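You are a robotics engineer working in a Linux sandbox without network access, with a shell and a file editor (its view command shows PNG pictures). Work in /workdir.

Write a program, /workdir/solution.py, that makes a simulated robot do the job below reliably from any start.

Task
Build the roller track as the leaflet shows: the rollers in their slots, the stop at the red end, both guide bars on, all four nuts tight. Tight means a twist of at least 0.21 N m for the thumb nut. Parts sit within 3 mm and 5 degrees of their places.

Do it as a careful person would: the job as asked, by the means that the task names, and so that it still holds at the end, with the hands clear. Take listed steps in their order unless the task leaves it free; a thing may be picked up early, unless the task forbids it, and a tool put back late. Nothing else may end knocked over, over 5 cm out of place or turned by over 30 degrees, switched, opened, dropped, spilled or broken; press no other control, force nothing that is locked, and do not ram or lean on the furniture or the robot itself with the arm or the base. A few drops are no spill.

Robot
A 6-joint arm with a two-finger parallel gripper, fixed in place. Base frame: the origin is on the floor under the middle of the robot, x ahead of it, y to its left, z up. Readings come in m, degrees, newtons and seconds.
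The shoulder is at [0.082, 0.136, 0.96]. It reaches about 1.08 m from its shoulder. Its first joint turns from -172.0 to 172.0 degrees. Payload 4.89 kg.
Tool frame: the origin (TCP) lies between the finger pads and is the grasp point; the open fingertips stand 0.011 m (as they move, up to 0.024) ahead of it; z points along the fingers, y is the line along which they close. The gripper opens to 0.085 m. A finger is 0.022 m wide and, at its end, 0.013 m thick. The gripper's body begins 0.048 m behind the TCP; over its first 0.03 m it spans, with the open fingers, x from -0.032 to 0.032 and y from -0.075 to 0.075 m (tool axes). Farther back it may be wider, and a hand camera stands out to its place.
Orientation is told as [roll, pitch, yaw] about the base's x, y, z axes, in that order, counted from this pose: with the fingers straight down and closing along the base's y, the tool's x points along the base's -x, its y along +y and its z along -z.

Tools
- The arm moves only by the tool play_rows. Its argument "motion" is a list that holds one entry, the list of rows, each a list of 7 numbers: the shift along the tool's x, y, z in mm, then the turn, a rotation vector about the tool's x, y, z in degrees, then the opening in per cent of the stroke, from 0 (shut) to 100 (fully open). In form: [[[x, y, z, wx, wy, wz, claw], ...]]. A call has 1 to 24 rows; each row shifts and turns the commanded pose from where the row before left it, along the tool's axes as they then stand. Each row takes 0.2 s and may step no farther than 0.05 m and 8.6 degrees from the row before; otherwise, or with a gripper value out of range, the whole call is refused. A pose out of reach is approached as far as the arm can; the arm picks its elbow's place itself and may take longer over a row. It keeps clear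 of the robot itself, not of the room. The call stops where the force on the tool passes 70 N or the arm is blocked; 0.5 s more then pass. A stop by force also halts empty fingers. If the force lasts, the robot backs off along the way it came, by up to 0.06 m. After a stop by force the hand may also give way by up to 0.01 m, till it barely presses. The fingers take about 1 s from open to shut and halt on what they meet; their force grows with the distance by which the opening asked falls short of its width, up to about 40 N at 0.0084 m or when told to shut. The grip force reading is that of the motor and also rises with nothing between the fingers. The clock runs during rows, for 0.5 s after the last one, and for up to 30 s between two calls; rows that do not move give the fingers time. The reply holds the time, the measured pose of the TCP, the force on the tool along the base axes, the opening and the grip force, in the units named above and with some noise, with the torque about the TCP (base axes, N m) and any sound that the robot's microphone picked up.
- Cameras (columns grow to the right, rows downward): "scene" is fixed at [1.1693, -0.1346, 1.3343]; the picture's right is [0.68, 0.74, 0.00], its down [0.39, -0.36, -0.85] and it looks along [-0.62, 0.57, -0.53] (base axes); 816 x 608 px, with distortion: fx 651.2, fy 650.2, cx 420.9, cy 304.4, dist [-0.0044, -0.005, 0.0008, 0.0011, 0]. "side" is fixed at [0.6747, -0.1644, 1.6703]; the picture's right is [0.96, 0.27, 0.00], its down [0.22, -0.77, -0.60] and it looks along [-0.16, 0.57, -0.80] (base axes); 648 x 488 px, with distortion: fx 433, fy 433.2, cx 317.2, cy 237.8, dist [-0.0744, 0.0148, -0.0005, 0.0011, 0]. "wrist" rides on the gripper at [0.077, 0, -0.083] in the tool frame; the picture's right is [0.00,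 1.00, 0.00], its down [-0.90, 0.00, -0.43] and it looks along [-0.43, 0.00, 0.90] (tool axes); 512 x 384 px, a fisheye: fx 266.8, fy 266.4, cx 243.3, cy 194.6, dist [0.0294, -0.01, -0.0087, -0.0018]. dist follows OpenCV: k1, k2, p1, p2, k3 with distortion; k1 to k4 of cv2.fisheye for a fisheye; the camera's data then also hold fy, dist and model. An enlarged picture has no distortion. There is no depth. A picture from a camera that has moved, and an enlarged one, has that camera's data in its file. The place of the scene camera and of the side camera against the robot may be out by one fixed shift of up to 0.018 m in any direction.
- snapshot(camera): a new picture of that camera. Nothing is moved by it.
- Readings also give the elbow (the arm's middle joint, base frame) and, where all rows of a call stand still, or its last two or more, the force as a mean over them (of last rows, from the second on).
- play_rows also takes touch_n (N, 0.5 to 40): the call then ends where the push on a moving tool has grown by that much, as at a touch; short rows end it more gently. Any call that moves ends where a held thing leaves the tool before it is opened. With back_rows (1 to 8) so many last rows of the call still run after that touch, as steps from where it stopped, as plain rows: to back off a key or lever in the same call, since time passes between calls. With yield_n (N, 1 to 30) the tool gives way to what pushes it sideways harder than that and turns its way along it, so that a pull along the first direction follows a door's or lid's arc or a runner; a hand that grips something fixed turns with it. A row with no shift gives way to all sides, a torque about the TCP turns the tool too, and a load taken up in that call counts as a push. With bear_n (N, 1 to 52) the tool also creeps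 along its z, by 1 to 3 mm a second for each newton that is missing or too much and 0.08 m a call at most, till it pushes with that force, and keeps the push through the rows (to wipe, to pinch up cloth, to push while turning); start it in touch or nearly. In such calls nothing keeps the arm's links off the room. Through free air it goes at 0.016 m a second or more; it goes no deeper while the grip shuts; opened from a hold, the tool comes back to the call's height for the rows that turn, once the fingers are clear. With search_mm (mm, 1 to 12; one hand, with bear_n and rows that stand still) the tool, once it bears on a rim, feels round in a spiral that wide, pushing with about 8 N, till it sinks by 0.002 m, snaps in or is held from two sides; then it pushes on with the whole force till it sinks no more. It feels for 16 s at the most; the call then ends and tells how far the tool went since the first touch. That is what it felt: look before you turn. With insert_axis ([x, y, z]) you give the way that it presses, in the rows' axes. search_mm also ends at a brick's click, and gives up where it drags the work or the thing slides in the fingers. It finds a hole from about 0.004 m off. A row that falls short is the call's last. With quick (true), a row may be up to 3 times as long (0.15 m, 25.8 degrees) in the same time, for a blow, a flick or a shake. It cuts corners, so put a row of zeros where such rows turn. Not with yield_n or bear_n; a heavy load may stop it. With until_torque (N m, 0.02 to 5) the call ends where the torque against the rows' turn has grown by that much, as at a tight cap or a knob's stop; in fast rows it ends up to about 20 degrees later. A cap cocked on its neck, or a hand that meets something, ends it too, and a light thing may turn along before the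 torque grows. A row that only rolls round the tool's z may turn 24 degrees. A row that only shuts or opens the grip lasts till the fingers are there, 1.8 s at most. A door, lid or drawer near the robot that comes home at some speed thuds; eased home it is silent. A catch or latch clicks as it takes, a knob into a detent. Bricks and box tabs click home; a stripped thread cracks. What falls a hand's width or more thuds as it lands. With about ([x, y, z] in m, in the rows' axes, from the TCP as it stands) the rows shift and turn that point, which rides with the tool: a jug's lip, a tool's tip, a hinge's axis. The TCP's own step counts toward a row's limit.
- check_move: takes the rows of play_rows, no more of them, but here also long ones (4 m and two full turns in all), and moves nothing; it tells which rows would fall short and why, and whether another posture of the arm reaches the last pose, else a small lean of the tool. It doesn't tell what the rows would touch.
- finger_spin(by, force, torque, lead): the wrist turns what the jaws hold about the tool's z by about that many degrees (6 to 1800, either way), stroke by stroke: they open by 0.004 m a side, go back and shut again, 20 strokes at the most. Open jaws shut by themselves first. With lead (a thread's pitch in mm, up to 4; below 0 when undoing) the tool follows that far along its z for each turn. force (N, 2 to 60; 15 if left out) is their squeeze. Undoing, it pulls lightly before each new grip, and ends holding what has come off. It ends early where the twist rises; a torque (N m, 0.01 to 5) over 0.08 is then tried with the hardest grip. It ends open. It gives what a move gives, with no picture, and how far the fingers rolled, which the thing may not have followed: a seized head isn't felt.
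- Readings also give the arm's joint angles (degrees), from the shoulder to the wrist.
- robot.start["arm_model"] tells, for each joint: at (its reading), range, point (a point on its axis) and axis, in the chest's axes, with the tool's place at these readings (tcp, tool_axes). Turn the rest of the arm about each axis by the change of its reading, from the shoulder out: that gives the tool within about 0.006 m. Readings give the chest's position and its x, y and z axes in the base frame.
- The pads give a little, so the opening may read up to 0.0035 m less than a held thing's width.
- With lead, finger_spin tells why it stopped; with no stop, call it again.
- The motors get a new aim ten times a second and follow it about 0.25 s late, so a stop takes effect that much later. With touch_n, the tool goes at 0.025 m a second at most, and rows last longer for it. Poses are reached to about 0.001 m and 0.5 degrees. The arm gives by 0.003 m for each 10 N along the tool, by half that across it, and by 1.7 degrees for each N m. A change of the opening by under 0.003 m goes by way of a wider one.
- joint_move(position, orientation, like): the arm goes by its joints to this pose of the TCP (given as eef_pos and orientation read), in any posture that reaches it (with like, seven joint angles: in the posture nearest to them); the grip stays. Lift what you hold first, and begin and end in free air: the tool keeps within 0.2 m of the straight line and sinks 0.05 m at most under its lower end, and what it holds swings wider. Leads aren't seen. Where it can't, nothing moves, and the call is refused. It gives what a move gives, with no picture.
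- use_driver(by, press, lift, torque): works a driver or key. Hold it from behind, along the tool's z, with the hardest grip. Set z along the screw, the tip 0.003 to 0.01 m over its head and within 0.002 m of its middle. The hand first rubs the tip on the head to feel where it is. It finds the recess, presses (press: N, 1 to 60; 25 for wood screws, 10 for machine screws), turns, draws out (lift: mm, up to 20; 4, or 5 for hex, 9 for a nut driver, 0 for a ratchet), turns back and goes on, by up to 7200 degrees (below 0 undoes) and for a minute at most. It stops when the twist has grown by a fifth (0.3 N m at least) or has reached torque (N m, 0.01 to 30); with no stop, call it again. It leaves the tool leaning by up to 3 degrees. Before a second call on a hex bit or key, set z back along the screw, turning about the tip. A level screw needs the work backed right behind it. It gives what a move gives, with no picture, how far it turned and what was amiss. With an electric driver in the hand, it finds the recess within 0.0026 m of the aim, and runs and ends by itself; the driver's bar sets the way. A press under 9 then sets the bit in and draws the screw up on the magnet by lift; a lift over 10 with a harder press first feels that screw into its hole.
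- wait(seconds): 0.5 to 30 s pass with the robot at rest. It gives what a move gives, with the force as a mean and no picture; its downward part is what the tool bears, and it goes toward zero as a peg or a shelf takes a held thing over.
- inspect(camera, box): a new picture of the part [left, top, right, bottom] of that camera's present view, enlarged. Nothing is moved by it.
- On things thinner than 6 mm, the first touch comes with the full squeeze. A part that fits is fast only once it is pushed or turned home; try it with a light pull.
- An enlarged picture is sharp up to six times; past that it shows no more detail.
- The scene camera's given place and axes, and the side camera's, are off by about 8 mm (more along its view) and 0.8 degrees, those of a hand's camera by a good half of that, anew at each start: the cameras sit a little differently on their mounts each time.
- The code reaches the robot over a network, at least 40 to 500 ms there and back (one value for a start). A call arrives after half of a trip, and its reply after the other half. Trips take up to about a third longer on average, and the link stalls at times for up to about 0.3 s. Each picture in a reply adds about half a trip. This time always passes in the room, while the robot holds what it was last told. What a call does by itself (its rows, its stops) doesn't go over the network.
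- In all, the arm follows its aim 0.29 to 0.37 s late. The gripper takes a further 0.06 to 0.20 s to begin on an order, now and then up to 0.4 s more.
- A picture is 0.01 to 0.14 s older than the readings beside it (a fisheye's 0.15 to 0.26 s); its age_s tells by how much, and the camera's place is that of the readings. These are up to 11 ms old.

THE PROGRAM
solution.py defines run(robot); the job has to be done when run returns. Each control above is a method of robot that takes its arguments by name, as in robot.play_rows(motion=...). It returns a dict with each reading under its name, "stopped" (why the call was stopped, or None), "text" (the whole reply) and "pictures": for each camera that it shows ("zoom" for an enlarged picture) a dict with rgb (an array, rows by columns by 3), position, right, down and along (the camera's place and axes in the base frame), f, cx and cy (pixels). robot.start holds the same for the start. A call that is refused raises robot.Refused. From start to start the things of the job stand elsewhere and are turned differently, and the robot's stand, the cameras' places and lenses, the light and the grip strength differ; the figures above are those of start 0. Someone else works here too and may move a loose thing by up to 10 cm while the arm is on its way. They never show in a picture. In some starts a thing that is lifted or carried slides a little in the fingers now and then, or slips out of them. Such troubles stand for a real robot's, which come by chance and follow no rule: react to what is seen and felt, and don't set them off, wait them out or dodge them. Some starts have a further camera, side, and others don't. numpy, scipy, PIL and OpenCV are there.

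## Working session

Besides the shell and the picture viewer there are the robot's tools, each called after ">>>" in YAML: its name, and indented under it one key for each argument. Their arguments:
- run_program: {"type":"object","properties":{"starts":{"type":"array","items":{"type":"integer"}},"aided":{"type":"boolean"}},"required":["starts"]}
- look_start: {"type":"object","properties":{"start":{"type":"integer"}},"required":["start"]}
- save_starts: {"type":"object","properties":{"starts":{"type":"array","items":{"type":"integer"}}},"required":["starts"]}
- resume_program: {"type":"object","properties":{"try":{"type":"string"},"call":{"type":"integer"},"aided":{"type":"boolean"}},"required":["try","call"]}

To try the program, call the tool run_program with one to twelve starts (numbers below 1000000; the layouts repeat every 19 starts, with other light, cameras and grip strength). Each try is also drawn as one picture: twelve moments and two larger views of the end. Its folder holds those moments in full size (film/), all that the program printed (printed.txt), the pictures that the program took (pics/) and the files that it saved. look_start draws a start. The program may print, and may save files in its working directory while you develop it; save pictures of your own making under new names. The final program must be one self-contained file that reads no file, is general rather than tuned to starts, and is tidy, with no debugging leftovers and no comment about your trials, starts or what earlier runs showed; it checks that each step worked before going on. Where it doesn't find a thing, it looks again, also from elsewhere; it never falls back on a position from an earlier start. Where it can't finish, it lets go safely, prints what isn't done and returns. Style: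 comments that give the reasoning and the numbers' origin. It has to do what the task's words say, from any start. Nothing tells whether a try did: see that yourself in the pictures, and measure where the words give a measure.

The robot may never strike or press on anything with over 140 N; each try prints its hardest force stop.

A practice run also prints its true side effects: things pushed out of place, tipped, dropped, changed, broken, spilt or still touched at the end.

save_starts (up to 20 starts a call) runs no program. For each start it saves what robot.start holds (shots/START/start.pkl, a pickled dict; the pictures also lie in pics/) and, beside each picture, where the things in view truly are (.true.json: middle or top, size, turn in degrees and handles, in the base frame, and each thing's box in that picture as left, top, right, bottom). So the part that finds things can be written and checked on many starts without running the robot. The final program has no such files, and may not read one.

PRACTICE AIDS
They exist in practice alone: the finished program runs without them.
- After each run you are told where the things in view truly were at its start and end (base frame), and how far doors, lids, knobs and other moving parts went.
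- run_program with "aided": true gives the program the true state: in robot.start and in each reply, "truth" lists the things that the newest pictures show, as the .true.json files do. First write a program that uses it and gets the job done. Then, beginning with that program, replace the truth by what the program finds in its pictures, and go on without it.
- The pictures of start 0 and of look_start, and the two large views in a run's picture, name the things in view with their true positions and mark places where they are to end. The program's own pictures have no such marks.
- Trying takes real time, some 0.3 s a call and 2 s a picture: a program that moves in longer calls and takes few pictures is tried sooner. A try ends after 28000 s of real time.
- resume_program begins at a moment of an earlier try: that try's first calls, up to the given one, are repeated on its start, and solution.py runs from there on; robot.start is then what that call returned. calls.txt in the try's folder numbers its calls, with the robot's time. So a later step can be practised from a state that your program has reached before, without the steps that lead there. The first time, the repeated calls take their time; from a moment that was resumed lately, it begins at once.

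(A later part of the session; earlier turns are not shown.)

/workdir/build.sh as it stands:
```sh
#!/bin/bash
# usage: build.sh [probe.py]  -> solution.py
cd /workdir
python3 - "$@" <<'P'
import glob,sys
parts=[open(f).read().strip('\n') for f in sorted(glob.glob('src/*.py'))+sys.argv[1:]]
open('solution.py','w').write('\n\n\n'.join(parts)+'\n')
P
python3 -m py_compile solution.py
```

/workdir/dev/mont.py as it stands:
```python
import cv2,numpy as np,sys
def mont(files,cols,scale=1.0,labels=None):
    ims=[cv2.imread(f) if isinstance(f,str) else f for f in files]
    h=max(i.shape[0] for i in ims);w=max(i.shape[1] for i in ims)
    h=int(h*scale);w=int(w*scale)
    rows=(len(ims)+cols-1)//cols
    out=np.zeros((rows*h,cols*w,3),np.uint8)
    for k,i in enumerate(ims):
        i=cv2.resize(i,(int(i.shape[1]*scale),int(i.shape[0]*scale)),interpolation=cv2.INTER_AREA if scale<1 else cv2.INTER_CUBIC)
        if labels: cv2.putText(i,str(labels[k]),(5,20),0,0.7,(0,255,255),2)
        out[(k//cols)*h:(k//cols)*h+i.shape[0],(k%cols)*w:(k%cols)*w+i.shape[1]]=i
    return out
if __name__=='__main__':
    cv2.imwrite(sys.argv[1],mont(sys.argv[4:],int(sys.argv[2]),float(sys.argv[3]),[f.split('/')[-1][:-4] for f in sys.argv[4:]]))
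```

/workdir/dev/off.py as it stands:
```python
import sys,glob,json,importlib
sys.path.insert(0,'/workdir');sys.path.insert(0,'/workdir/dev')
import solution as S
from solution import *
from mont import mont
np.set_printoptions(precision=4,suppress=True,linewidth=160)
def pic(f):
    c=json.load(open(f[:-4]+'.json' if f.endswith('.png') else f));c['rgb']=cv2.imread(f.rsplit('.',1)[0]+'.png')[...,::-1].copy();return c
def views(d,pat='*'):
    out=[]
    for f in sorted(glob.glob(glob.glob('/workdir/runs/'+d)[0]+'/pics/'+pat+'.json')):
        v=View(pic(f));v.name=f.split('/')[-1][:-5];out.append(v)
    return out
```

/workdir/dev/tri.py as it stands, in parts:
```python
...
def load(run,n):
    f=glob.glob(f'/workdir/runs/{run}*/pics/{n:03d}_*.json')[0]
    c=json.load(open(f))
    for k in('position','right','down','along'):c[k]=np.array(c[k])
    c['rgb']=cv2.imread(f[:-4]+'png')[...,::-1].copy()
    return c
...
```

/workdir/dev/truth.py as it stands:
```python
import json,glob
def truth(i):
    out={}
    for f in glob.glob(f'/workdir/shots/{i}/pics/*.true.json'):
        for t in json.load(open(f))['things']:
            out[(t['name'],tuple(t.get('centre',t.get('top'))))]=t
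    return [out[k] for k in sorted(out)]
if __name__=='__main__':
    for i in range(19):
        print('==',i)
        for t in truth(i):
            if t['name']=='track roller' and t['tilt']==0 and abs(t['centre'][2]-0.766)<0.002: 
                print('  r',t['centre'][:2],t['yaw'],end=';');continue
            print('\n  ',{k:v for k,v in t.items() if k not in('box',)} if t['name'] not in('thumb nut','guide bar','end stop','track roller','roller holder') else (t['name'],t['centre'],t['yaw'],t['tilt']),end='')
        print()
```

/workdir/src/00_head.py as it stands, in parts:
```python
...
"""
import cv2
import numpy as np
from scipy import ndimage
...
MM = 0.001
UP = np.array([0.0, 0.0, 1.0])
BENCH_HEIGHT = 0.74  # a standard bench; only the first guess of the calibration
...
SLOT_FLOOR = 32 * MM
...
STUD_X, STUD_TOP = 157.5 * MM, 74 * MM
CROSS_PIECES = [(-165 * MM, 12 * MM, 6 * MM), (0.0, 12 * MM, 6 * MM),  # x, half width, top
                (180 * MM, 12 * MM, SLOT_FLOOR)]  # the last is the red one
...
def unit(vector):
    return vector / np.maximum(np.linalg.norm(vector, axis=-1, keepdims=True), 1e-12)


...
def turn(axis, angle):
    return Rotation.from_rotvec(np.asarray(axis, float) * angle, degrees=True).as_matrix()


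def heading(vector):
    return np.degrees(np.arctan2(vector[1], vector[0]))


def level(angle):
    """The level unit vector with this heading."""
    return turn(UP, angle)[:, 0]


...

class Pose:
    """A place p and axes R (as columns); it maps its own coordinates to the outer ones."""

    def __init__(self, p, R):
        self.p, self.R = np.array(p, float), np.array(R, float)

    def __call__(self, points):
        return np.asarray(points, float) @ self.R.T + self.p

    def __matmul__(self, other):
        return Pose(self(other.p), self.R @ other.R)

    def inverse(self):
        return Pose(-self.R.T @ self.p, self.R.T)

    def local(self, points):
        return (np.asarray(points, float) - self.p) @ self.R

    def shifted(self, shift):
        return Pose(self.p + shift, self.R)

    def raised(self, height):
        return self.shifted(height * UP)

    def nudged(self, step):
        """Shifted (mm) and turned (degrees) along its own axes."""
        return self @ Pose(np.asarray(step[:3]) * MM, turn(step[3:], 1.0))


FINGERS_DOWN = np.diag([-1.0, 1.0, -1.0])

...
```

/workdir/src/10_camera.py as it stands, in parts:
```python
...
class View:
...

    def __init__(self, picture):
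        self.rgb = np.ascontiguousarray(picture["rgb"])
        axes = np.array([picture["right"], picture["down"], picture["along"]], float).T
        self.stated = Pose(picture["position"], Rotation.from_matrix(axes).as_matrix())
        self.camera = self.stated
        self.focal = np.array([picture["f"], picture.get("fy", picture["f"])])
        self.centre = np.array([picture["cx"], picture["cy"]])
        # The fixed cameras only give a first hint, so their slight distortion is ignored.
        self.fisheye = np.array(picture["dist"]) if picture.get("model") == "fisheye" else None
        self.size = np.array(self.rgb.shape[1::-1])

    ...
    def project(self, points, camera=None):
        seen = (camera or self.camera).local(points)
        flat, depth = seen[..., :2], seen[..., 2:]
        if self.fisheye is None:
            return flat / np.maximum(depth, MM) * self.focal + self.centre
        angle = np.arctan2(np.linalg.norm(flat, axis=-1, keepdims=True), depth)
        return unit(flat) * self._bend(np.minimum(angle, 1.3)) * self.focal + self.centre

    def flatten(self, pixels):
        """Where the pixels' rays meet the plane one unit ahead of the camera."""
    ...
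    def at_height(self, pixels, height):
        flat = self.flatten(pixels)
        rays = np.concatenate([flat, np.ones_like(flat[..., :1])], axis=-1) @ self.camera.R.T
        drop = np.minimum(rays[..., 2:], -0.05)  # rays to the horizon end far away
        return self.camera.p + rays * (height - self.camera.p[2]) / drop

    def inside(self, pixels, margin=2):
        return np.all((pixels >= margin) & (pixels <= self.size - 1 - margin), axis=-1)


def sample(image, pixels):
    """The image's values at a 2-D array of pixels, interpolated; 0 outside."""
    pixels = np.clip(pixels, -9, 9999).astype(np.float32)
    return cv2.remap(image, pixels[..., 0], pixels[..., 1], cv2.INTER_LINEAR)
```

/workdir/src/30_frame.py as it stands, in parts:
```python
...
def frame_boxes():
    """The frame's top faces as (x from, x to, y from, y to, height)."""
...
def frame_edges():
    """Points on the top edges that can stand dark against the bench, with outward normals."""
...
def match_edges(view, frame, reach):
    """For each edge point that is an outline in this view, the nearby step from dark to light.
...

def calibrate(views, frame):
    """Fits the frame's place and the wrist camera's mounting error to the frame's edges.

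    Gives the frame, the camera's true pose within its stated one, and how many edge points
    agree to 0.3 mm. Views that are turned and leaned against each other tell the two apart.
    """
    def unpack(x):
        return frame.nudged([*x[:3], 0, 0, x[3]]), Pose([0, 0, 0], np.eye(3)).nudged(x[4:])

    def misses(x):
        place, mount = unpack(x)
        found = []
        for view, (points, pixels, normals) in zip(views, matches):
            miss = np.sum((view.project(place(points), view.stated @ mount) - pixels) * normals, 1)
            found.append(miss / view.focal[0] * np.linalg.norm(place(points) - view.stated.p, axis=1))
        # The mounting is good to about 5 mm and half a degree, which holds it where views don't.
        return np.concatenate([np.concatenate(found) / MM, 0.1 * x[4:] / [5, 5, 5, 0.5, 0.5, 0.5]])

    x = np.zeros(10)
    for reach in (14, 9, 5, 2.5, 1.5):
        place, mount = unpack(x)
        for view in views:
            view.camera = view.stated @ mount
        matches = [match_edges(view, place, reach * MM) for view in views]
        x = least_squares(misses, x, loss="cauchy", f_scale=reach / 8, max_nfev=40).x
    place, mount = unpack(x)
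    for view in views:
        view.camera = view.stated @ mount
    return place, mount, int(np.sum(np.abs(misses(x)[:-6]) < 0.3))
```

View /workdir/view/a.png

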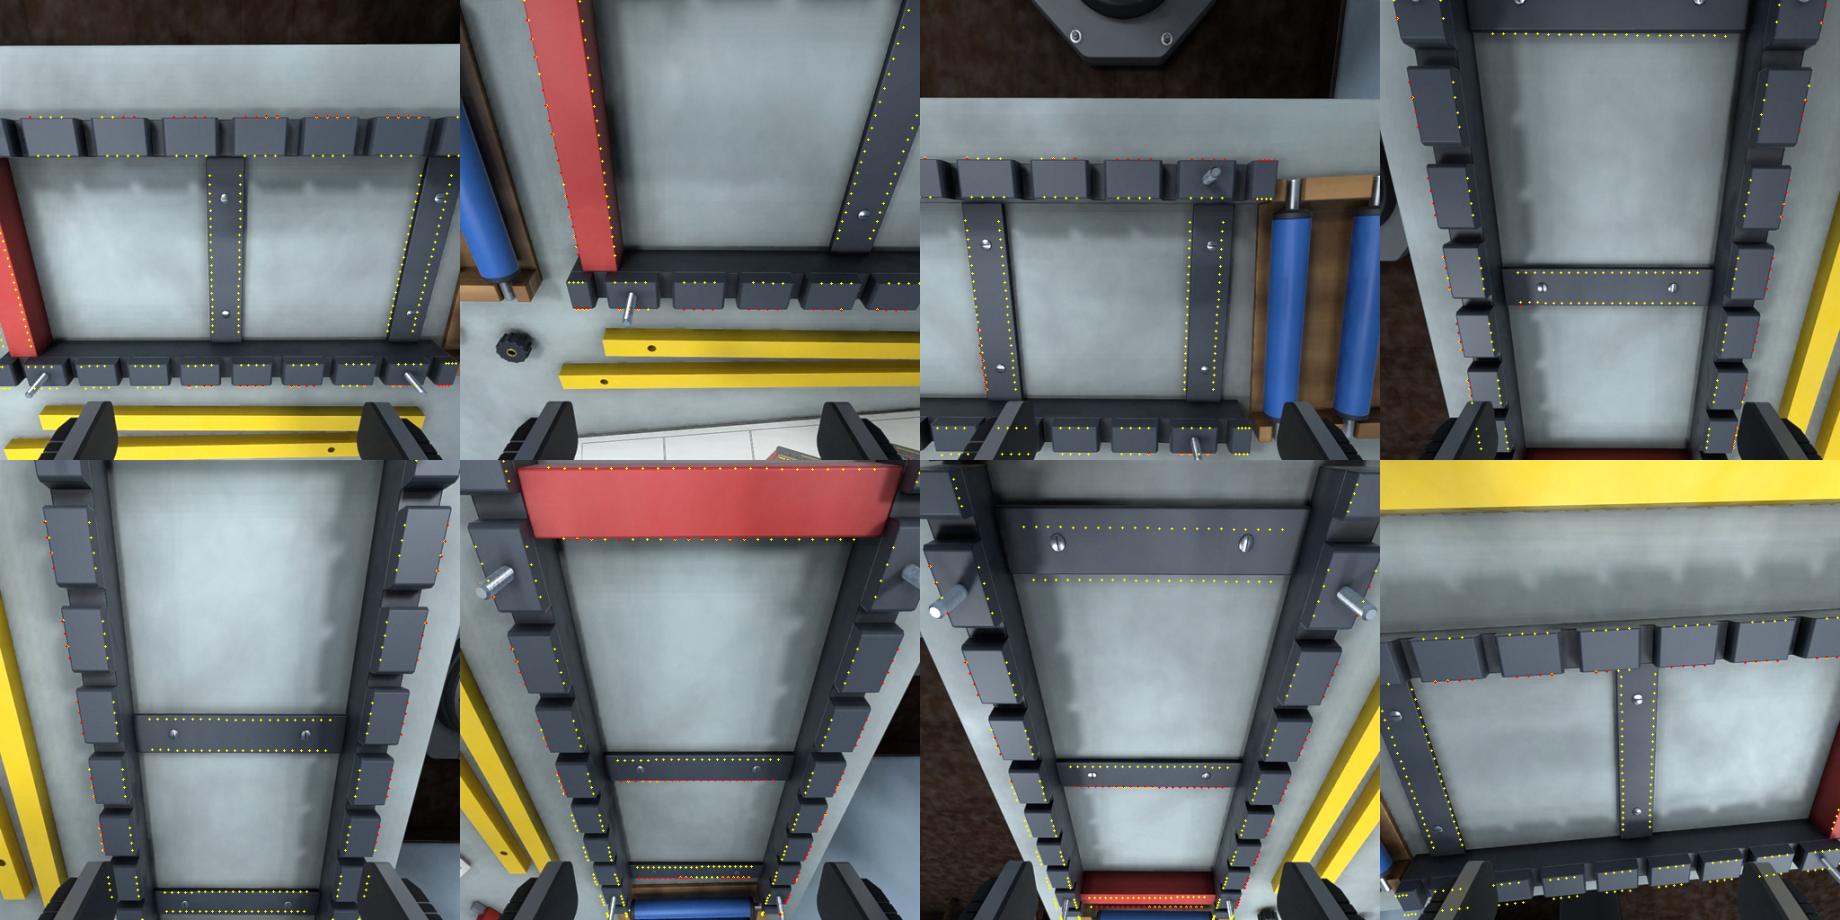

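```bash
cd /workdir/dev; cat > t3.py <<'E'
from off import *
F=Pose([0.5269,0.4483,0.74],turn(UP,-45))
V=views('008_start1','*zoom')[:8]+views('004_start1','*zoom')[:11]
byname={v.name[:3]:v for v in views('004_start1','*zoom')}
s=.95
def m(x,y): return np.array([(x%486)/s,(y%486)/s])
studs=[('012',m(731,264),1,-1),('027',m(245,828),1,-1),('014',m(1217,302),1,1),('029',m(731.5,860),1,1),('022',m(1284,267),-1,-1),('032',m(1309,834),-1,-1),('024',m(1767,301),-1,1),('034',m(1795,863),-1,1)]
d=np.array([-170,15,6,0,15,6,180,12,32,102,80,157.5,91,74.])
x=np.zeros(10)
def setd(d):
    S.CROSS_PIECES[:]=[tuple(d[i:i+3]*MM) for i in (0,3,6)]
    S.RAIL_Y=(d[9]+d[10])/2*MM;S.RAIL_HALF_WIDTH=(d[9]-d[10])/2*MM
for reach in (14,9,5,3,2,1.5,1.5):
    setd(d);P0,_=frame_edges()
    place,mount=F.nudged([*x[:3],0,0,x[3]]),Pose([0,0,0],np.eye(3)).nudged(x[4:])
    M=[]
    for v in V:
        v.camera=v.stated@mount;P,px,N=match_edges(v,place,reach*MM)
        M.append(([np.argmin(np.abs(P0-p).sum(1)) for p in P],px,N))
    def res(y):
        x,dd=y[:10],y[10:];setd(dd);P=frame_edges()[0]
        place,mount=F.nudged([*x[:3],0,0,x[3]]),Pose([0,0,0],np.eye(3)).nudged(x[4:])
        r=[np.sum((v.project(place(P[i]),v.stated@mount)-px)*N,1)/v.focal[0]*np.linalg.norm(place(P[i])-v.stated.p,axis=1)/MM for v,(i,px,N) in zip(V,M)]
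        for n,u,sx,sy in studs:
            v=byname[n];r.append((v.project(place([sx*dd[11]*MM,sy*dd[12]*MM,dd[13]*MM]),v.stated@mount)-u)/v.focal[0]*130)
        r.append((dd-d)*(0.05 if reach<6 else 10))
        return np.concatenate(r)
    o=least_squares(res,np.r_[x,d],loss='cauchy',f_scale=reach/8);x,d=o.x[:10],o.x[10:]
    print(reach,np.round(x,2),np.round(d,2),len(o.fun),np.median(np.abs(o.fun)).round(3))
print(np.round(o.fun[-30:-14],2))
E
python3 t3.py
```

```text
14 [ 3.58 -4.68  1.15 -0.02 -4.43 -4.31 -2.8  -0.07  0.03 -0.06] [-170.14   15.09    5.96   -0.01   16.03    4.64  180.4    12.04   31.94  102.2    79.98  157.5    91.     74.  ] 975 0.295
9 [ 3.62 -4.8   1.41 -0.03 -4.24 -3.76 -2.96  0.06 -0.01 -0.05] [-170.15   15.64    4.73   -0.05   16.02    4.54  180.42   12.02   31.96  102.26   79.92  157.51   91.     74.01] 1012 0.183
5 [ 4.3  -4.8   1.94 -0.04 -4.4  -3.48 -3.4   0.07  0.03 -0.02] [-171.03   15.79    4.27   -0.75   16.05    4.17  179.91   12.18   30.83  102.25   79.87  157.57   90.93   74.38] 1001 0.163
3 [ 4.21 -4.8   1.79 -0.05 -4.26 -3.64 -3.17  0.06  0.01 -0.02] [-170.8    15.61    4.69   -0.92   16.11    4.7   179.95   12.2    30.65  102.21   79.89  157.57   90.93   74.26] 937 0.095
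2 [ 4.   -4.81  1.36 -0.04 -3.87 -4.   -2.74  0.03 -0.06 -0.06] [-170.14   15.12    5.45   -0.75   16.2     4.83  179.99   12.02   31.54  102.18   79.93  157.58   90.95   74.15] 951 0.072
1.5 [ 3.93 -4.81  1.22 -0.04 -3.75 -4.14 -2.61  0.02 -0.08 -0.07] [-169.98   15.01    5.65   -0.7    16.23    4.87  180.01   11.97   31.76  102.17   79.96  157.58   90.96   74.11] 951 0.068
1.5 [ 3.93 -4.81  1.19 -0.04 -3.75 -4.14 -2.61  0.02 -0.08 -0.07] [-169.97   15.      5.67   -0.71   16.24    4.9   180.01   11.97   31.77  102.18   79.96  157.58   90.96   74.12] 952 0.068
[ 0.05 -0.07 -0.09  0.05  0.09 -0.02 -0.07 -0.04 -0.16  0.1   0.1  -0.    0.19  0.22 -0.11 -0.02]
```

```bash
cd /workdir/dev; cat >> t3.py <<'E'
R={}
place,mount=F.nudged([*x[:3],0,0,x[3]]),Pose([0,0,0],np.eye(3)).nudged(x[4:])
S.CROSS_PIECES[:]=[(-.170,.015,.006),(0,.015,.006),(.18,.012,.032)];S.RAIL_Y=.091;S.RAIL_HALF_WIDTH=.011
for v in V:
    P,px,N=match_edges(v,place,0.003)
    e=-np.sum((v.project(place(P))-px)*N,1)/v.focal[0]*np.linalg.norm(place(P)-v.camera.p,axis=1)*1000
    for p,ee in zip(P,e):
        key=('y',round(p[1]*1000)) if p[2]>0.04 else ('x',round(p[0]*1000))
        R.setdefault(key,{}).setdefault(v,[]).append(ee)
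for k in sorted(R): print(k,[(int(place.local(v.camera.p)[0 if k[0]=='x' else 1]*1000),round(float(np.median(e)),2)) for v,e in R[k].items() if len(e)>4])
print(place.p,heading(place.R[:,0]))
E
python3 t3.py | tail -12
```

```text
[ 0.05 -0.07 -0.09  0.05  0.09 -0.02 -0.07 -0.04 -0.16  0.1   0.1  -0.    0.19  0.22 -0.11 -0.02]
('x', -185) [(0, -0.69), (201, -0.19), (-42, -0.15), (7, -0.06), (-140, -0.13)]
('x', -155) [(-208, -0.04)]
('x', -15) [(120, -0.16), (77, -0.08), (201, -0.59), (8, 0.18)]
('x', 15) [(0, 0.58), (-122, -0.01), (-86, 0.24), (-208, -0.37), (-42, 0.03), (7, 0.44), (8, 0.04), (7, -0.04)]
('x', 168) [(201, -0.03)]
('x', 192) [(120, -0.12), (7, -0.14), (157, 0.02), (156, -0.04), (154, -0.12)]
('y', -102) [(-76, 0.15), (-61, 0.27), (0, 0.39), (8, 0.11), (8, 0.16), (-2, 0.11), (-74, 0.51)]
('y', -80) [(-109, 0.06), (-243, 0.07), (-239, 0.17)]
('y', 80) [(126, 0.01)]
('y', 102) [(-76, 0.18), (-45, 0.17), (-61, 0.19), (0, 0.17), (8, 0.2), (8, 0.04), (-2, 0.13), (-74, 0.25), (59, 0.13), (62, 0.05), (65, 0.19), (-64, 0.21), (-66, 0.22)]
[0.5263 0.4421 0.7412] -45.035577515659575
```

```bash
cd /workdir
python3 - <<'E'
import re
p='src/00_head.py';s=open(p).read()
s=s.replace("[(-165 * MM, 12 * MM, 6 * MM), (0.0, 12 * MM, 6 * MM),  # x","[(-170 * MM, 15 * MM, 5.5 * MM), (0.0, 15 * MM, 5.5 * MM),  # x")
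open(p,'w').write(s)
p='src/30_frame.py';s=open(p).read()
i=s.index('def calibrate')
s=s[:i]+'''def calibrate(views, frame, height_known):
    """Fits the frame's place and the wrist camera's mounting error to the frame's edges.

    Gives the frame, the camera's true pose within its stated one, and how many edge points
    agree to 0.3 mm. Views that are turned against each other tell the two apart.
    """
    def unpack(x):
        return frame.nudged([*x[:3], 0, 0, x[3]]), ORIGIN.nudged(x[4:10])

    def misses(x):
        place, mount = unpack(x)
        found = []
        for view, (points, pixels, normals) in zip(views, matches):
            miss = np.sum((view.project(place(points), view.stated @ mount) - pixels) * normals, 1)
            distance = np.linalg.norm(place(points) - view.stated.p, axis=1)
            found.append((miss + x[10]) / view.focal[0] * distance / MM)  # blur fattens dark things
        return np.concatenate(found)

    # The mounting is good to about 5 mm and half a degree, which holds it where views don't.
    spread = np.array([99, 99, 0.01 if height_known else 99, 99, 5, 5, 5, 0.5, 0.5, 0.5, 0.3])
    x = np.zeros(11)
    for reach in (14, 9, 5, 2.5, 1.5):
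        place, mount = unpack(x)
        for view in views:
            view.camera = view.stated @ mount
        matches = [match_edges(view, place, reach * MM) for view in views]
        x = least_squares(lambda x: np.concatenate([soften(misses(x), reach / 8), 0.2 * x / spread]),
                          x, max_nfev=40).x
    place, mount = unpack(x)
    for view in views:
        view.camera = view.stated @ mount
    return place, mount, int(np.sum(np.abs(misses(x)) < 0.3))


def spot_frame(view):
    """The frame's rough place in one picture from above, or None.

    Any red strip may be its cross piece; the right one has two dark rails running from it.
    """
    teeth, crosses = frame_boxes()
    rails = np.array([[[(x0 + x1) / 2, (y0 + y1) / 2, top] for x0, x1, y0, y1, top in teeth]])
    bays = np.array([[[x, y, 0.0] for x in (-0.11, -0.06, 0.06, 0.11) for y in (-0.04, 0.04)]])
    light = view.rgb.max(axis=2).astype(np.float32)
    best, best_score = None, 0.7
    for strip, _ in strips(view, "red", BENCH_HEIGHT + SLOT_FLOOR, 2 * crosses[-1][3], 24 * MM):
        for side in (-90, 90):
            for step in itertools.product((-8, 0, 8), [0], [0], [0], [0], np.arange(-6, 7)):
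                R = turn(UP, heading(strip.R[:, 0]) + side)
                frame = (Pose([*strip.p[:2], BENCH_HEIGHT], R).nudged(step)
                         .nudged([-CROSS_PIECES[-1][0] / MM, 0, 0, 0, 0, 0]))
                pixels = view.project(frame(rails))
                bench = np.median(sample(light, view.project(frame(bays))))
                dark = (sample(light, pixels) < 0.65 * bench) & view.inside(pixels)
                score = dark.mean() - 1e-3 * np.abs(step).sum()
                if score > best_score:
                    best, best_score = frame, score
    return best
'''
open(p,'w').write(s)
p='src/00_head.py';s=open(p).read()
s=s.replace("import cv2\n","import itertools\n\nimport cv2\n")
s=s.replace("FINGERS_DOWN =","ORIGIN = Pose([0, 0, 0], np.eye(3))\nFINGERS_DOWN =")
s=s.replace('class Pose:','''def soften(misses, scale):
    """Misses whose squares grow only slowly beyond scale, so that stray points count little."""
    return np.sign(misses) * scale * np.sqrt(np.log1p((misses / scale) ** 2))


class Pose:''')
open(p,'w').write(s)
E
cat > dev/t4.py <<'E'
from off import *
from truth import truth
# colour statistics per class from truth positions
rows={}
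for i in range(19):
    V=views(f'00[67]_start{i}','*wrist')[1:]
    for v in V:
        for t in truth(i):
            P=np.array(t['centre']);n=t['name']
            if n=='roller holder': P=Pose(P,turn(UP,t['yaw']))([0,0,-0.009])
            elif n=='leaflet': continue
            else: P[2]=t['foot_top_z'][1]-0.002
            u=v.project(P)
            if v.inside(u,30) and u[1]<240 and np.linalg.norm(P-v.camera.p)<0.46:
                c=v.rgb[int(u[1]),int(u[0])].astype(float)
                rows.setdefault(n,[]).append(c)
for n,c in rows.items():
    c=np.array(c);h=cv2.cvtColor(c[None].astype(np.uint8),cv2.COLOR_RGB2HSV_FULL)[0].astype(float);h[:,0]=(h[:,0]*360/256+30)%360-30
    print(n,len(c),np.percentile(h,[3,20,50,80,97],axis=0).T.round())
ims=[]
for i,k in((0,1),(13,4),(6,5),(16,3)):
    v=views(f'00[67]_start{i}','*wrist')[k]
    h=cv2.cvtColor(v.rgb,cv2.COLOR_RGB2HSV_FULL)
    ims+= [v.rgb[...,::-1],cv2.cvtColor(h[...,1],cv2.COLOR_GRAY2BGR),cv2.applyColorMap(np.clip(h[...,0].astype(int)*6,0,255).astype(np.uint8),cv2.COLORMAP_JET)]
cv2.imwrite('../view/a.png',mont(ims,3,0.9))
E
./build.sh; cd dev; python3 t4.py
```

```text
track roller 204 [[215. 217. 218. 218. 219.]
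 [115. 140. 156. 172. 182.]
 [ 91. 117. 145. 168. 203.]]
end stop 29 [[ -2.   0.   1.   3.   4.]
 [ 88. 145. 163. 172. 178.]
 [ 87. 113. 126. 139. 163.]]
guide bar 56 [[ 46.  48.  50.  51.  52.]
 [154. 162. 172. 178. 184.]
 [150. 176. 190. 212. 229.]]
roller holder 21 [[ 20.  25.  28.  30.  33.]
 [ 47.  66.  77.  82.  98.]
 [ 49.  62. 100. 118. 136.]]
thumb nut 108 [[ 45.  49.  56. 180. 210.]
 [  9.  20.  36.  69. 251.]
 [ 27.  63.  76.  88. 136.]]
```

View /workdir/view/a.png

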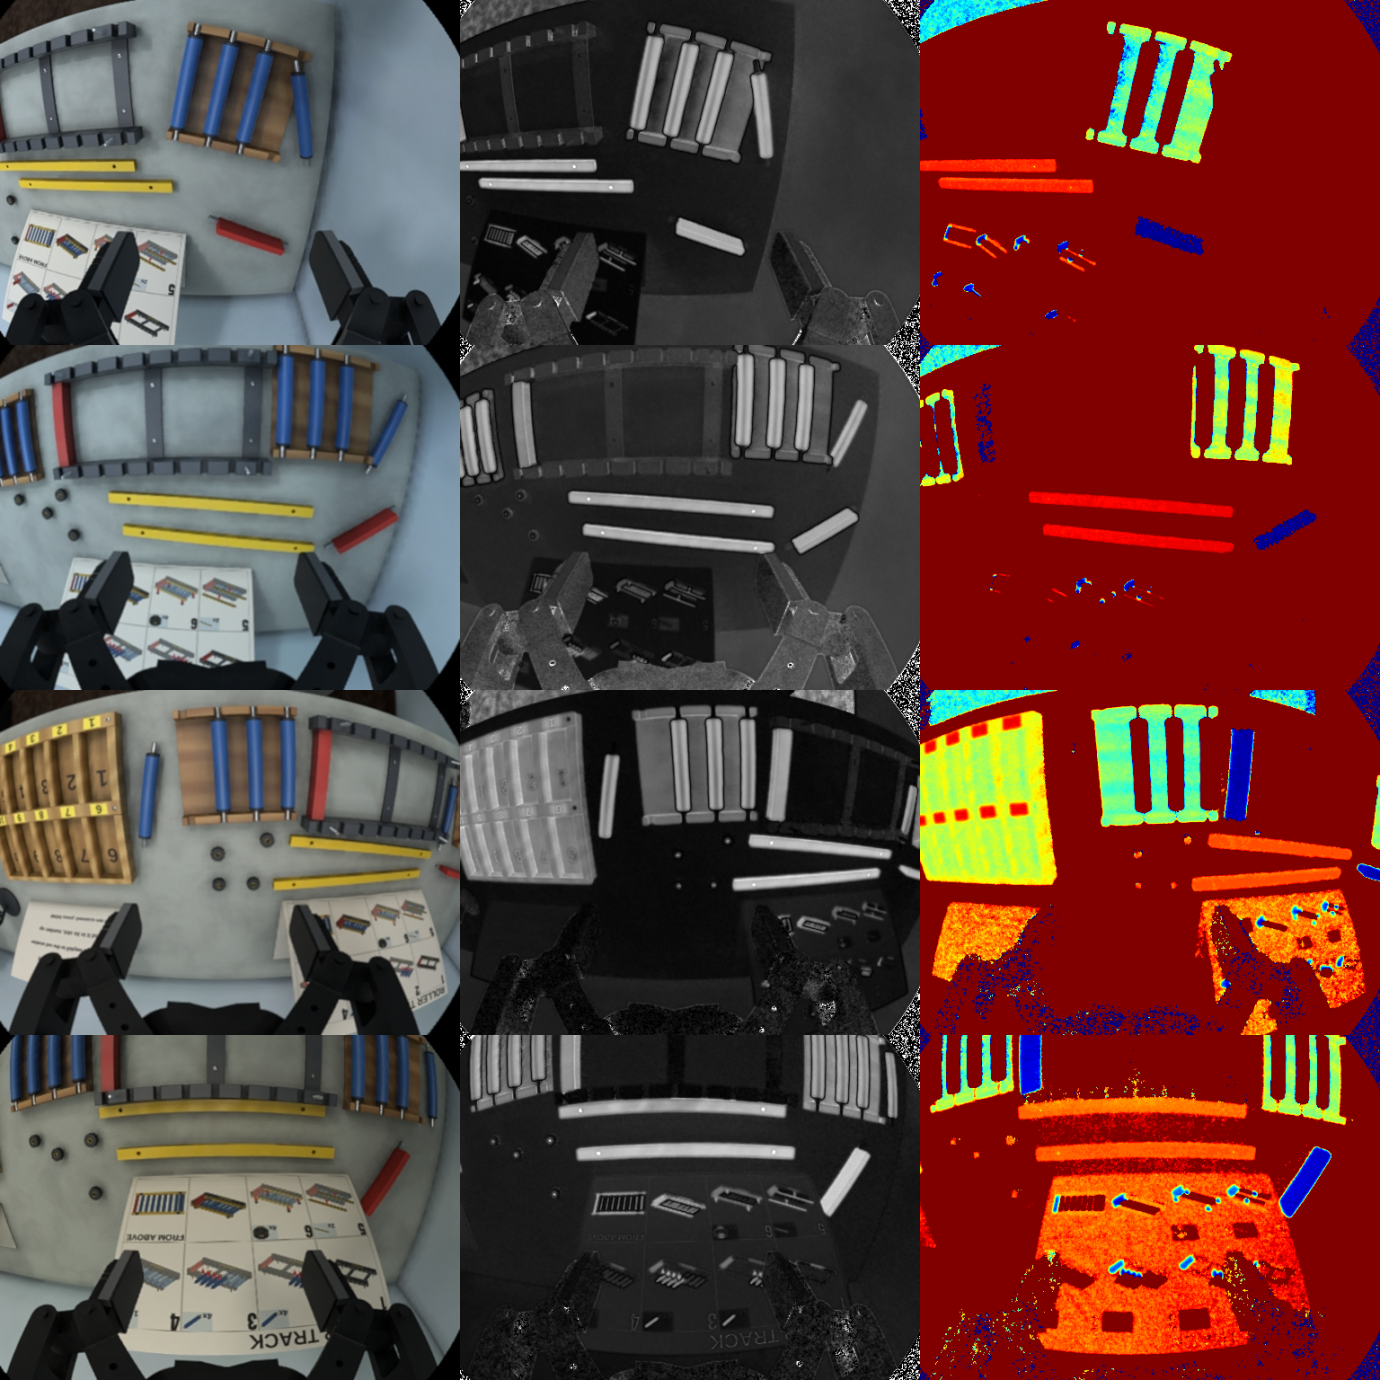

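```bash
cd /workdir; python3 - <<'E'
p='src/10_camera.py';s=open(p).read()
s=s.replace('''    def __init__(self, picture):
        self.rgb''','''    def __init__(self, picture, tint=(1.0, 1.0, 1.0)):
        self.tint = np.asarray(tint, np.float32)  # the bench's colour, which counts as grey
        self.tool, self.opening = None, 0.0  # the hand, in a picture of the wrist camera
        self.rgb''')
s=s.replace('''

def sample(image''','''
    @cached_property
    def balanced(self):
        return cv2.GaussianBlur(self.rgb.astype(np.float32), (0, 0), 0.7) / self.tint

    @cached_property
    def hidden(self):
        """Where the hand or the lens's rim covers the picture."""
        mask = np.zeros(self.size[::-1], np.uint8)
        if self.fisheye is not None:
            rows, columns = np.indices(mask.shape)
            mask[np.hypot(columns - self.centre[0], rows - self.centre[1]) > self.focal[0]] = 1
        if self.tool is not None:
            for corners in hand_outline(self.opening):
                self.paint(mask, self.tool(corners))
        return mask > 0

    @cached_property
    def colours(self):
        """Masks by the ratios of red and blue to green, which shade and brightness don't alter."""
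        red, green, blue = np.moveaxis(np.log(self.balanced + 6), 2, 0)  # 6 calms dark pixels
        warm, cool = red - green, blue - green
        light = self.balanced.max(axis=2)
        bench = np.percentile(light[~self.hidden], 70)
        masks = {"blue": cool - warm > 0.42,
                 "red": warm + 0.6 * cool > 0.45,
                 "yellow": (cool < -0.4) & (warm < -0.29 * cool),
                 "wood": (warm > 0.16) & (cool < -0.15),
                 "pine": (warm > 0.16) & (cool < -0.5),
                 "dark": (light < 0.55 * bench) & (np.hypot(warm, cool) < 0.25)}
        for name in ("wood", "pine"):
            masks[name] &= ~masks["yellow"] & ~masks["red"]
        return {name: mask & ~self.hidden for name, mask in masks.items()}

    def paint(self, mask, corners, value=1):
        """Fills the picture of the convex body with these corners."""
        pixels = np.clip(self.project(corners), -4000, 4000)
        if self.fisheye is not None:  # straight edges bend, so follow them in steps
            ring = corners[cv2.convexHull(pixels.astype(np.float32), returnPoints=False)[:, 0]]
            pixels = self.project(np.linspace(ring, np.roll(ring, -1, axis=0), 9, axis=1))
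            cv2.fillPoly(mask, [np.round(pixels.reshape(-1, 2)).astype(np.int32)], value)
        else:
            cv2.fillConvexPoly(mask, cv2.convexHull(np.round(pixels).astype(np.int32)), value)
        return mask

    def cover(self, corners):
        return self.paint(np.zeros(self.size[::-1], np.uint8), corners) > 0


def sample(image''')
s+='''

def widened(mask, pixels):
    return cv2.dilate(mask.astype(np.uint8), np.ones((2 * pixels + 1,) * 2, np.uint8)) > 0
'''
open(p,'w').write(s)
p='src/00_head.py';s=open(p).read()
s=s.replace("import itertools\n","import itertools\nfrom functools import cached_property\n")
s+='''

def box(xs, ys, zs):
    return np.array(list(itertools.product(xs, ys, zs)), float)


def cylinder(radius, half_length, axis):
    """Two rings of points; the axis is x (0) or z (2)."""
    rings = [[radius * np.cos(a), radius * np.sin(a), z] for z in (-half_length, half_length)
             for a in np.arange(32) * np.pi / 16]
    return np.roll(rings, 1 if axis == 0 else 0, axis=1)


# ---------------------------------------------------------------------------- the hand

FULL_OPENING = 85.6 * MM
FINGER_HALF_WIDTH, FINGER_THICKNESS = 11 * MM, 13 * MM


def tip_reach(opening):
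    """How far the fingertips stand ahead of the TCP, found by touching the bench."""
    return np.interp(opening / MM, [0, 15, 30, 43, 60, 85], [23.9, 24.2, 23.6, 22.1, 18.8, 10.8]) * MM


def hand_outline(opening):
    """Convex bodies that cover the hand in the wrist camera's picture, in the tool's axes."""
    inner, tip = opening / 2 / MM, tip_reach(opening) / MM
    finger = box((-12, 12), (inner - 0.5, inner + 15), (tip - 38, tip + 1))
    knuckle = box((-20, 20), (inner - 1, inner + 34), (tip - 50, tip - 32))
    links = np.vstack([box((-20, 20), (inner - 1, 78), (tip - 45,)), box((-20, 20), (5, 78), (-60,))])
    palm = box((-32, 32), (-40, 40), (-60, -47))
    return [body * [1, side, 1] * MM for body in (finger, knuckle, links) for side in (-1, 1)] + [palm * MM]
'''
open(p,'w').write(s)
E
cat > src/25_parts.py <<'E'
# ---------------------------------------------------------------------------- the parts

class Kind:
    """A kind of part: the coloured convex body that pictures show, x along it and z up."""

    def __init__(self, name, colour, body):
        self.name, self.colour, self.body = name, colour, body
        self.half = body.max(axis=0)


ROLLER = Kind("roller", "blue", cylinder(12.3 * MM, 70 * MM, 0))  # without its black end caps
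STOP = Kind("end stop", "red", box((-76, 76), (-8, 8), (-21, 21)) * MM)  # without its tabs
BAR = Kind("guide bar", "yellow", box((-200, 200), (-10, 10), (-8, 8)) * MM)
NUT = Kind("thumb nut", "dark", cylinder(13.3 * MM, 9 * MM, 2))  # midway between ribs and body


def strips(view, colour, height, length, width):
    """Straight strips of this colour, taken to lie at this height, with the share seen of each."""
    labels, count = ndimage.label(view.colours[colour])
    found = []
    for label in np.flatnonzero(np.bincount(labels.ravel())[1:] > 120) + 1:
        pixels = np.argwhere(labels == label)[:, ::-1]
        points = view.at_height(pixels[::1 + len(pixels) // 3000], height)[:, :2]
        points = points[np.linalg.norm(points - view.camera.p[:2], axis=1) < 2.5]
        enough = max(40, len(points) // 6)
        while len(points) > enough:  # parts that touch make one patch: peel them off in turn
            best = np.zeros(len(points), bool)
            for angle in range(0, 180, 2):
                across = points @ level(angle)[:2]
                order = np.sort(across)
                start = order[np.argmax(np.searchsorted(order, order + width) - np.arange(len(order)))]
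                if np.sum((across >= start) & (across < start + width)) > best.sum():
                    best = (across >= start) & (across < start + width)
            middle = points[best].mean(axis=0)
            axis = np.linalg.svd(points[best] - middle, full_matrices=False)[2][0]
            along, across = (points - middle) @ axis, (points - middle) @ [-axis[1], axis[0]]
            low, high = np.percentile(along[best], [0.3, 99.7])
            if 0.4 * length < high - low < 1.5 * length and across[best].std() > 3.5 * MM:
                middle += axis * (low + high) / 2
                found.append((Pose([*middle, height], turn(UP, heading(axis))), (high - low) / length))
            points = points[~best & (np.abs(across) > 0.7 * width)]
    return found


def outline_points(view, kind, pose):
    """Points on the rim of the part's colour near where it should be, to a fraction of a pixel."""
    mask = view.colours[kind.colour]
    labels, _ = ndimage.label(mask)
    touched = np.bincount(labels[view.cover(pose(kind.body))], minlength=1)
    touched[0] = 0
    mask = ndimage.binary_fill_holes(np.isin(labels, np.flatnonzero(touched > 0.1 * touched.max())))
    rim = mask & ~ndimage.binary_erosion(mask, border_value=1) & ~widened(view.hidden, 4)
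    rim &= view.cover(pose(kind.body + np.sign(kind.body) * [30 * MM, 10 * MM, 5 * MM]))
    pixels = np.argwhere(rim)[:, ::-1].astype(float)
    pixels = pixels[view.inside(pixels, 5)]
    pixels = pixels[::1 + len(pixels) // 500]
    if len(pixels) < 20:
        return np.zeros((0, 2))
    # A mask's rim depends on the colours beside it; the steepest change across it does not.
    soft = cv2.GaussianBlur(mask.astype(np.float32), (0, 0), 2.0)
    outward = -unit(sample(np.dstack(np.gradient(soft)[::-1]), pixels[None])[0])
    steps = np.arange(-2.5, 4.1, 0.5)
    profile = sample(view.balanced, pixels[:, None] + outward[:, None] * steps[:, None])
    change = np.linalg.norm(np.gradient(profile, axis=1), axis=2)
    weight = np.maximum(change - 0.7 * change.max(axis=1, keepdims=True), 0) + 1e-6
    return pixels + outward * (weight @ steps / weight.sum(axis=1))[:, None]


def outline_misses(view, flat, corners):
    """How far (mm) the rays through the flattened points pass outside a convex body."""
    seen = view.camera.local(corners)
    ring = cv2.convexHull((seen[:, :2] / np.maximum(seen[:, 2:], 5 * MM)).astype(np.float32),
                          returnPoints=False)[:, 0]
    start = seen[ring]
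    normals = unit(np.cross(np.roll(start, -1, axis=0), start))  # of the planes through the rim
    rays = unit(np.column_stack([flat, np.ones(len(flat))]))
    return np.max(rays @ normals.T, axis=1) * np.linalg.norm(seen.mean(axis=0)) / MM


def fit_part(kind, views, guess, spread):
    """The pose whose outline lies on the part's in all the views, or None where none does.

    spread says how far (mm, degrees) the part may be from the guess along its own axes.
    """
    def misses(step, scale):
        corners = guess.nudged(step)(kind.body)
        # A view's points share their errors, so each view counts as about ten measurements.
        found = [soften(outline_misses(view, flat, corners), scale) * np.sqrt(10 / len(flat))
                 for view, flat in outlines]
        return np.concatenate(found + [0.2 * step / spread])

    outlines = [(view, view.flatten(outline_points(view, kind, guess))) for view in views]
    if min(len(flat) for _, flat in outlines) < 20:
        return None
    # Only the ends tell the place along the part, and only from near by: try a range first.
    slides = [np.array([x, 0, 0, 0, 0, 0.0]) for x in np.linspace(-2, 2, 17) * spread[0]]
    fits = []
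    for step in sorted(slides, key=lambda step: np.sum(misses(step, 3.0)[:-6] ** 2))[:2]:
        for scale in (3.0, 1.0, 0.4):
            result = least_squares(misses, step, args=(scale,), max_nfev=25, x_scale=spread)
            step = result.x
        fits.append((result.cost, len(fits), step))
    pose = guess.nudged(min(fits)[2])
    for view, flat in outlines:
        place = view.cover(pose(kind.body)) & ~view.hidden
        on_outline = np.mean(np.abs(outline_misses(view, flat, pose(kind.body))) < 1.5)
        if place.sum() < 100 or view.colours[kind.colour][place].mean() < 0.6 or on_outline < 0.5:
            return None
    return pose
E
./build.sh; cat > dev/t5.py <<'E'
from off import *
from truth import truth
import time
def prep(i):
    V=views(f'00[67]_start{i}','*wrist')
    s=__import__('pickle').load(open(f'/workdir/shots/{i}/start.pkl','rb'))
    T=Pose(s['eef_pos'],Rotation.from_euler('xyz',s['orientation'],degrees=True).as_matrix()@FINGERS_DOWN)
    M=V[0].stated.inverse()@T
    for v in V: v.tool=v.stated@M;v.opening=0.0852
    V=V[1:]
    F=spot_frame(V[3]) or spot_frame(V[2])
    if F is None: return V,None
    f,m,k=calibrate(V,F,True)
    bays=np.array([[[x, y, 0.0] for x in (-0.11, -0.06, 0.06, 0.11) for y in (-0.04, 0.04)]])
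    t=np.median(sample(V[3].rgb,V[3].project(f(bays)))[0],axis=0);t=t/t[1]
    for v in V:
        v.tint=t.astype(np.float32)
        for a in('balanced','hidden','colours'): v.__dict__.pop(a,None)
    return V,f,F,k
if __name__=='__main__':
  ims=[];E={}
  for i in range(19):
    t0=time.time();V,f,F,k=prep(i)
    print(i,f.p,round(heading(f.R[:,0]),2),(F.p-f.p)[:2]*1000,k,round(time.time()-t0,1),end=' ')
    T=truth(i);n=0;bad=0
    for v in V:
        for K,name,h,w,sp in((ROLLER,'track roller',.02,.03,[8,5,10,.01,5,5]),(STOP,'end stop',.021,.06,[8,5,1,1,1,5]),(BAR,'guide bar',.008,.032,[8,5,1,1,.3,3])):
            for p,sh in strips(v,K.colour,.74+h,2*K.half[0],w):
                if sh<0.9 or np.linalg.norm(p.p-v.camera.p)>.5: continue
                if K is STOP and abs(f.local(p.p)[0]-.18)<.03 and abs(f.local(p.p)[1])<.03: continue
                q=fit_part(K,[v],p,np.array(sp))
                if q is None: bad+=1;continue
                t=min((t for t in T if t['name']==name),key=lambda t:np.linalg.norm(t['centre']-q.p))
                e=(q.p-t['centre'])*1000
                if np.linalg.norm(e)<30: E.setdefault(name,[]).append(e);n+=1
                else: print('X',name,f.local(q.p).round(2),end=' ')
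    print(n,bad)
    if i in(0,6,13,16):
        for v in (V[1],V[4]):
            im=v.rgb[...,::-1]//2
            for c,col in dict(blue=(255,0,0),red=(0,0,255),yellow=(0,255,255),wood=(0,100,200),pine=(0,200,0),dark=(255,0,255)).items(): im[v.colours[c]]=col
            im[v.hidden]=np.clip(v.rgb[...,::-1][v.hidden]*2.0+30,0,255);ims.append(im)
  for n,e in E.items(): print(n,len(e),np.median(e,0),np.std(e,0),np.abs(e).max(0))
  cv2.imwrite('../view/a.png',mont(ims,4,0.9))
E
cd dev; python3 t5.py
```

```text
0 [0.4441 0.4625 0.74  ] -44.62 [ 7.1938 -3.2862] 20 4.1 16 2
1 [0.5314 0.4498 0.74  ] -44.99 [-3.3833  5.5698] 416 1.9 22 0
2 [0.4744 0.4427 0.74  ] -49.63 [-14.9759  16.8668] 68 1.7 X track roller [-0.31 -0.05  0.06] X track roller [-0.37 -0.05  0.05] X track roller [0.3  0.03 0.06] 9 2
3 [0.4958 0.4772 0.74  ] -48.18 [ 0.2066 21.734 ] 56 1.1 19 2
4 [0.4151 0.4723 0.74  ] -44.99 [ 7.1095 22.5038] 323 1.4 15 0
5 [0.3554 0.3395 0.74  ] -47.29 [-0.1281  7.8265] 74 1.6 16 0
6 [0.406  0.3732 0.74  ] -46.89 [-17.9507  19.5913] 72 1.6 15 3
7 [0.3521 0.4822 0.74  ] -44.96 [-0.1478 14.086 ] 375 1.3 17 1
8 [0.3861 0.3697 0.74  ] -45.01 [0.4936 1.1272] 259 1.2 16 2
9 [0.5055 0.4555 0.74  ] -44.93 [11.7629 -2.6615] 143 2.3 18 3
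10 [0.4294 0.3285 0.74  ] -44.98 [-7.1971  8.0227] 322 1.1 17 1
11 [0.2654 0.4241 0.74  ] -45.68 [10.1302  6.0939] 68 1.8 X track roller [-0.45  0.11  0.05] X track roller [ 0.3  -0.03  0.06] 12 2
12 [0.5144 0.4482 0.74  ] -45.06 [9.9151 2.4174] 130 1.2 16 2
13 [0.4688 0.4992 0.74  ] -44.93 [13.2646 -8.2792] 81 1.2 19 4
14 [0.4603 0.3763 0.74  ] -44.97 [ 2.3165 -2.5905] 350 0.9 15 2
15 [0.3001 0.3854 0.74  ] -45.08 [ 4.0541 -7.0051] 115 1.7 13 1
16 [0.4236 0.3322 0.74  ] -44.95 [-10.2446   5.1204] 430 0.7 14 0
17 [0.3481 0.4141 0.74  ] -45.09 [-0.2711 -4.6   ] 261 0.6 X track roller [0.43 0.06 0.04] 13 0
18 [0.4654 0.4458 0.74  ] -48.18 [-8.9233  7.6586] 50 1.2 X track roller [0.49 0.11 0.05] X track roller [0.49 0.11 0.05] 12 1
track roller 211 [-0.3936 -3.6086  3.1057] [ 5.8164  7.1517 12.1498] [22.4631 23.1786 28.4824]
end stop 36 [ 0.6931 -4.1122  0.2692] [6.8514 6.8936 0.365 ] [21.3674 14.6481  1.2477]
guide bar 47 [ 2.8474 -1.9027 -0.1667] [6.0144 6.9234 0.4816] [21.071  15.5363  1.2491]
```

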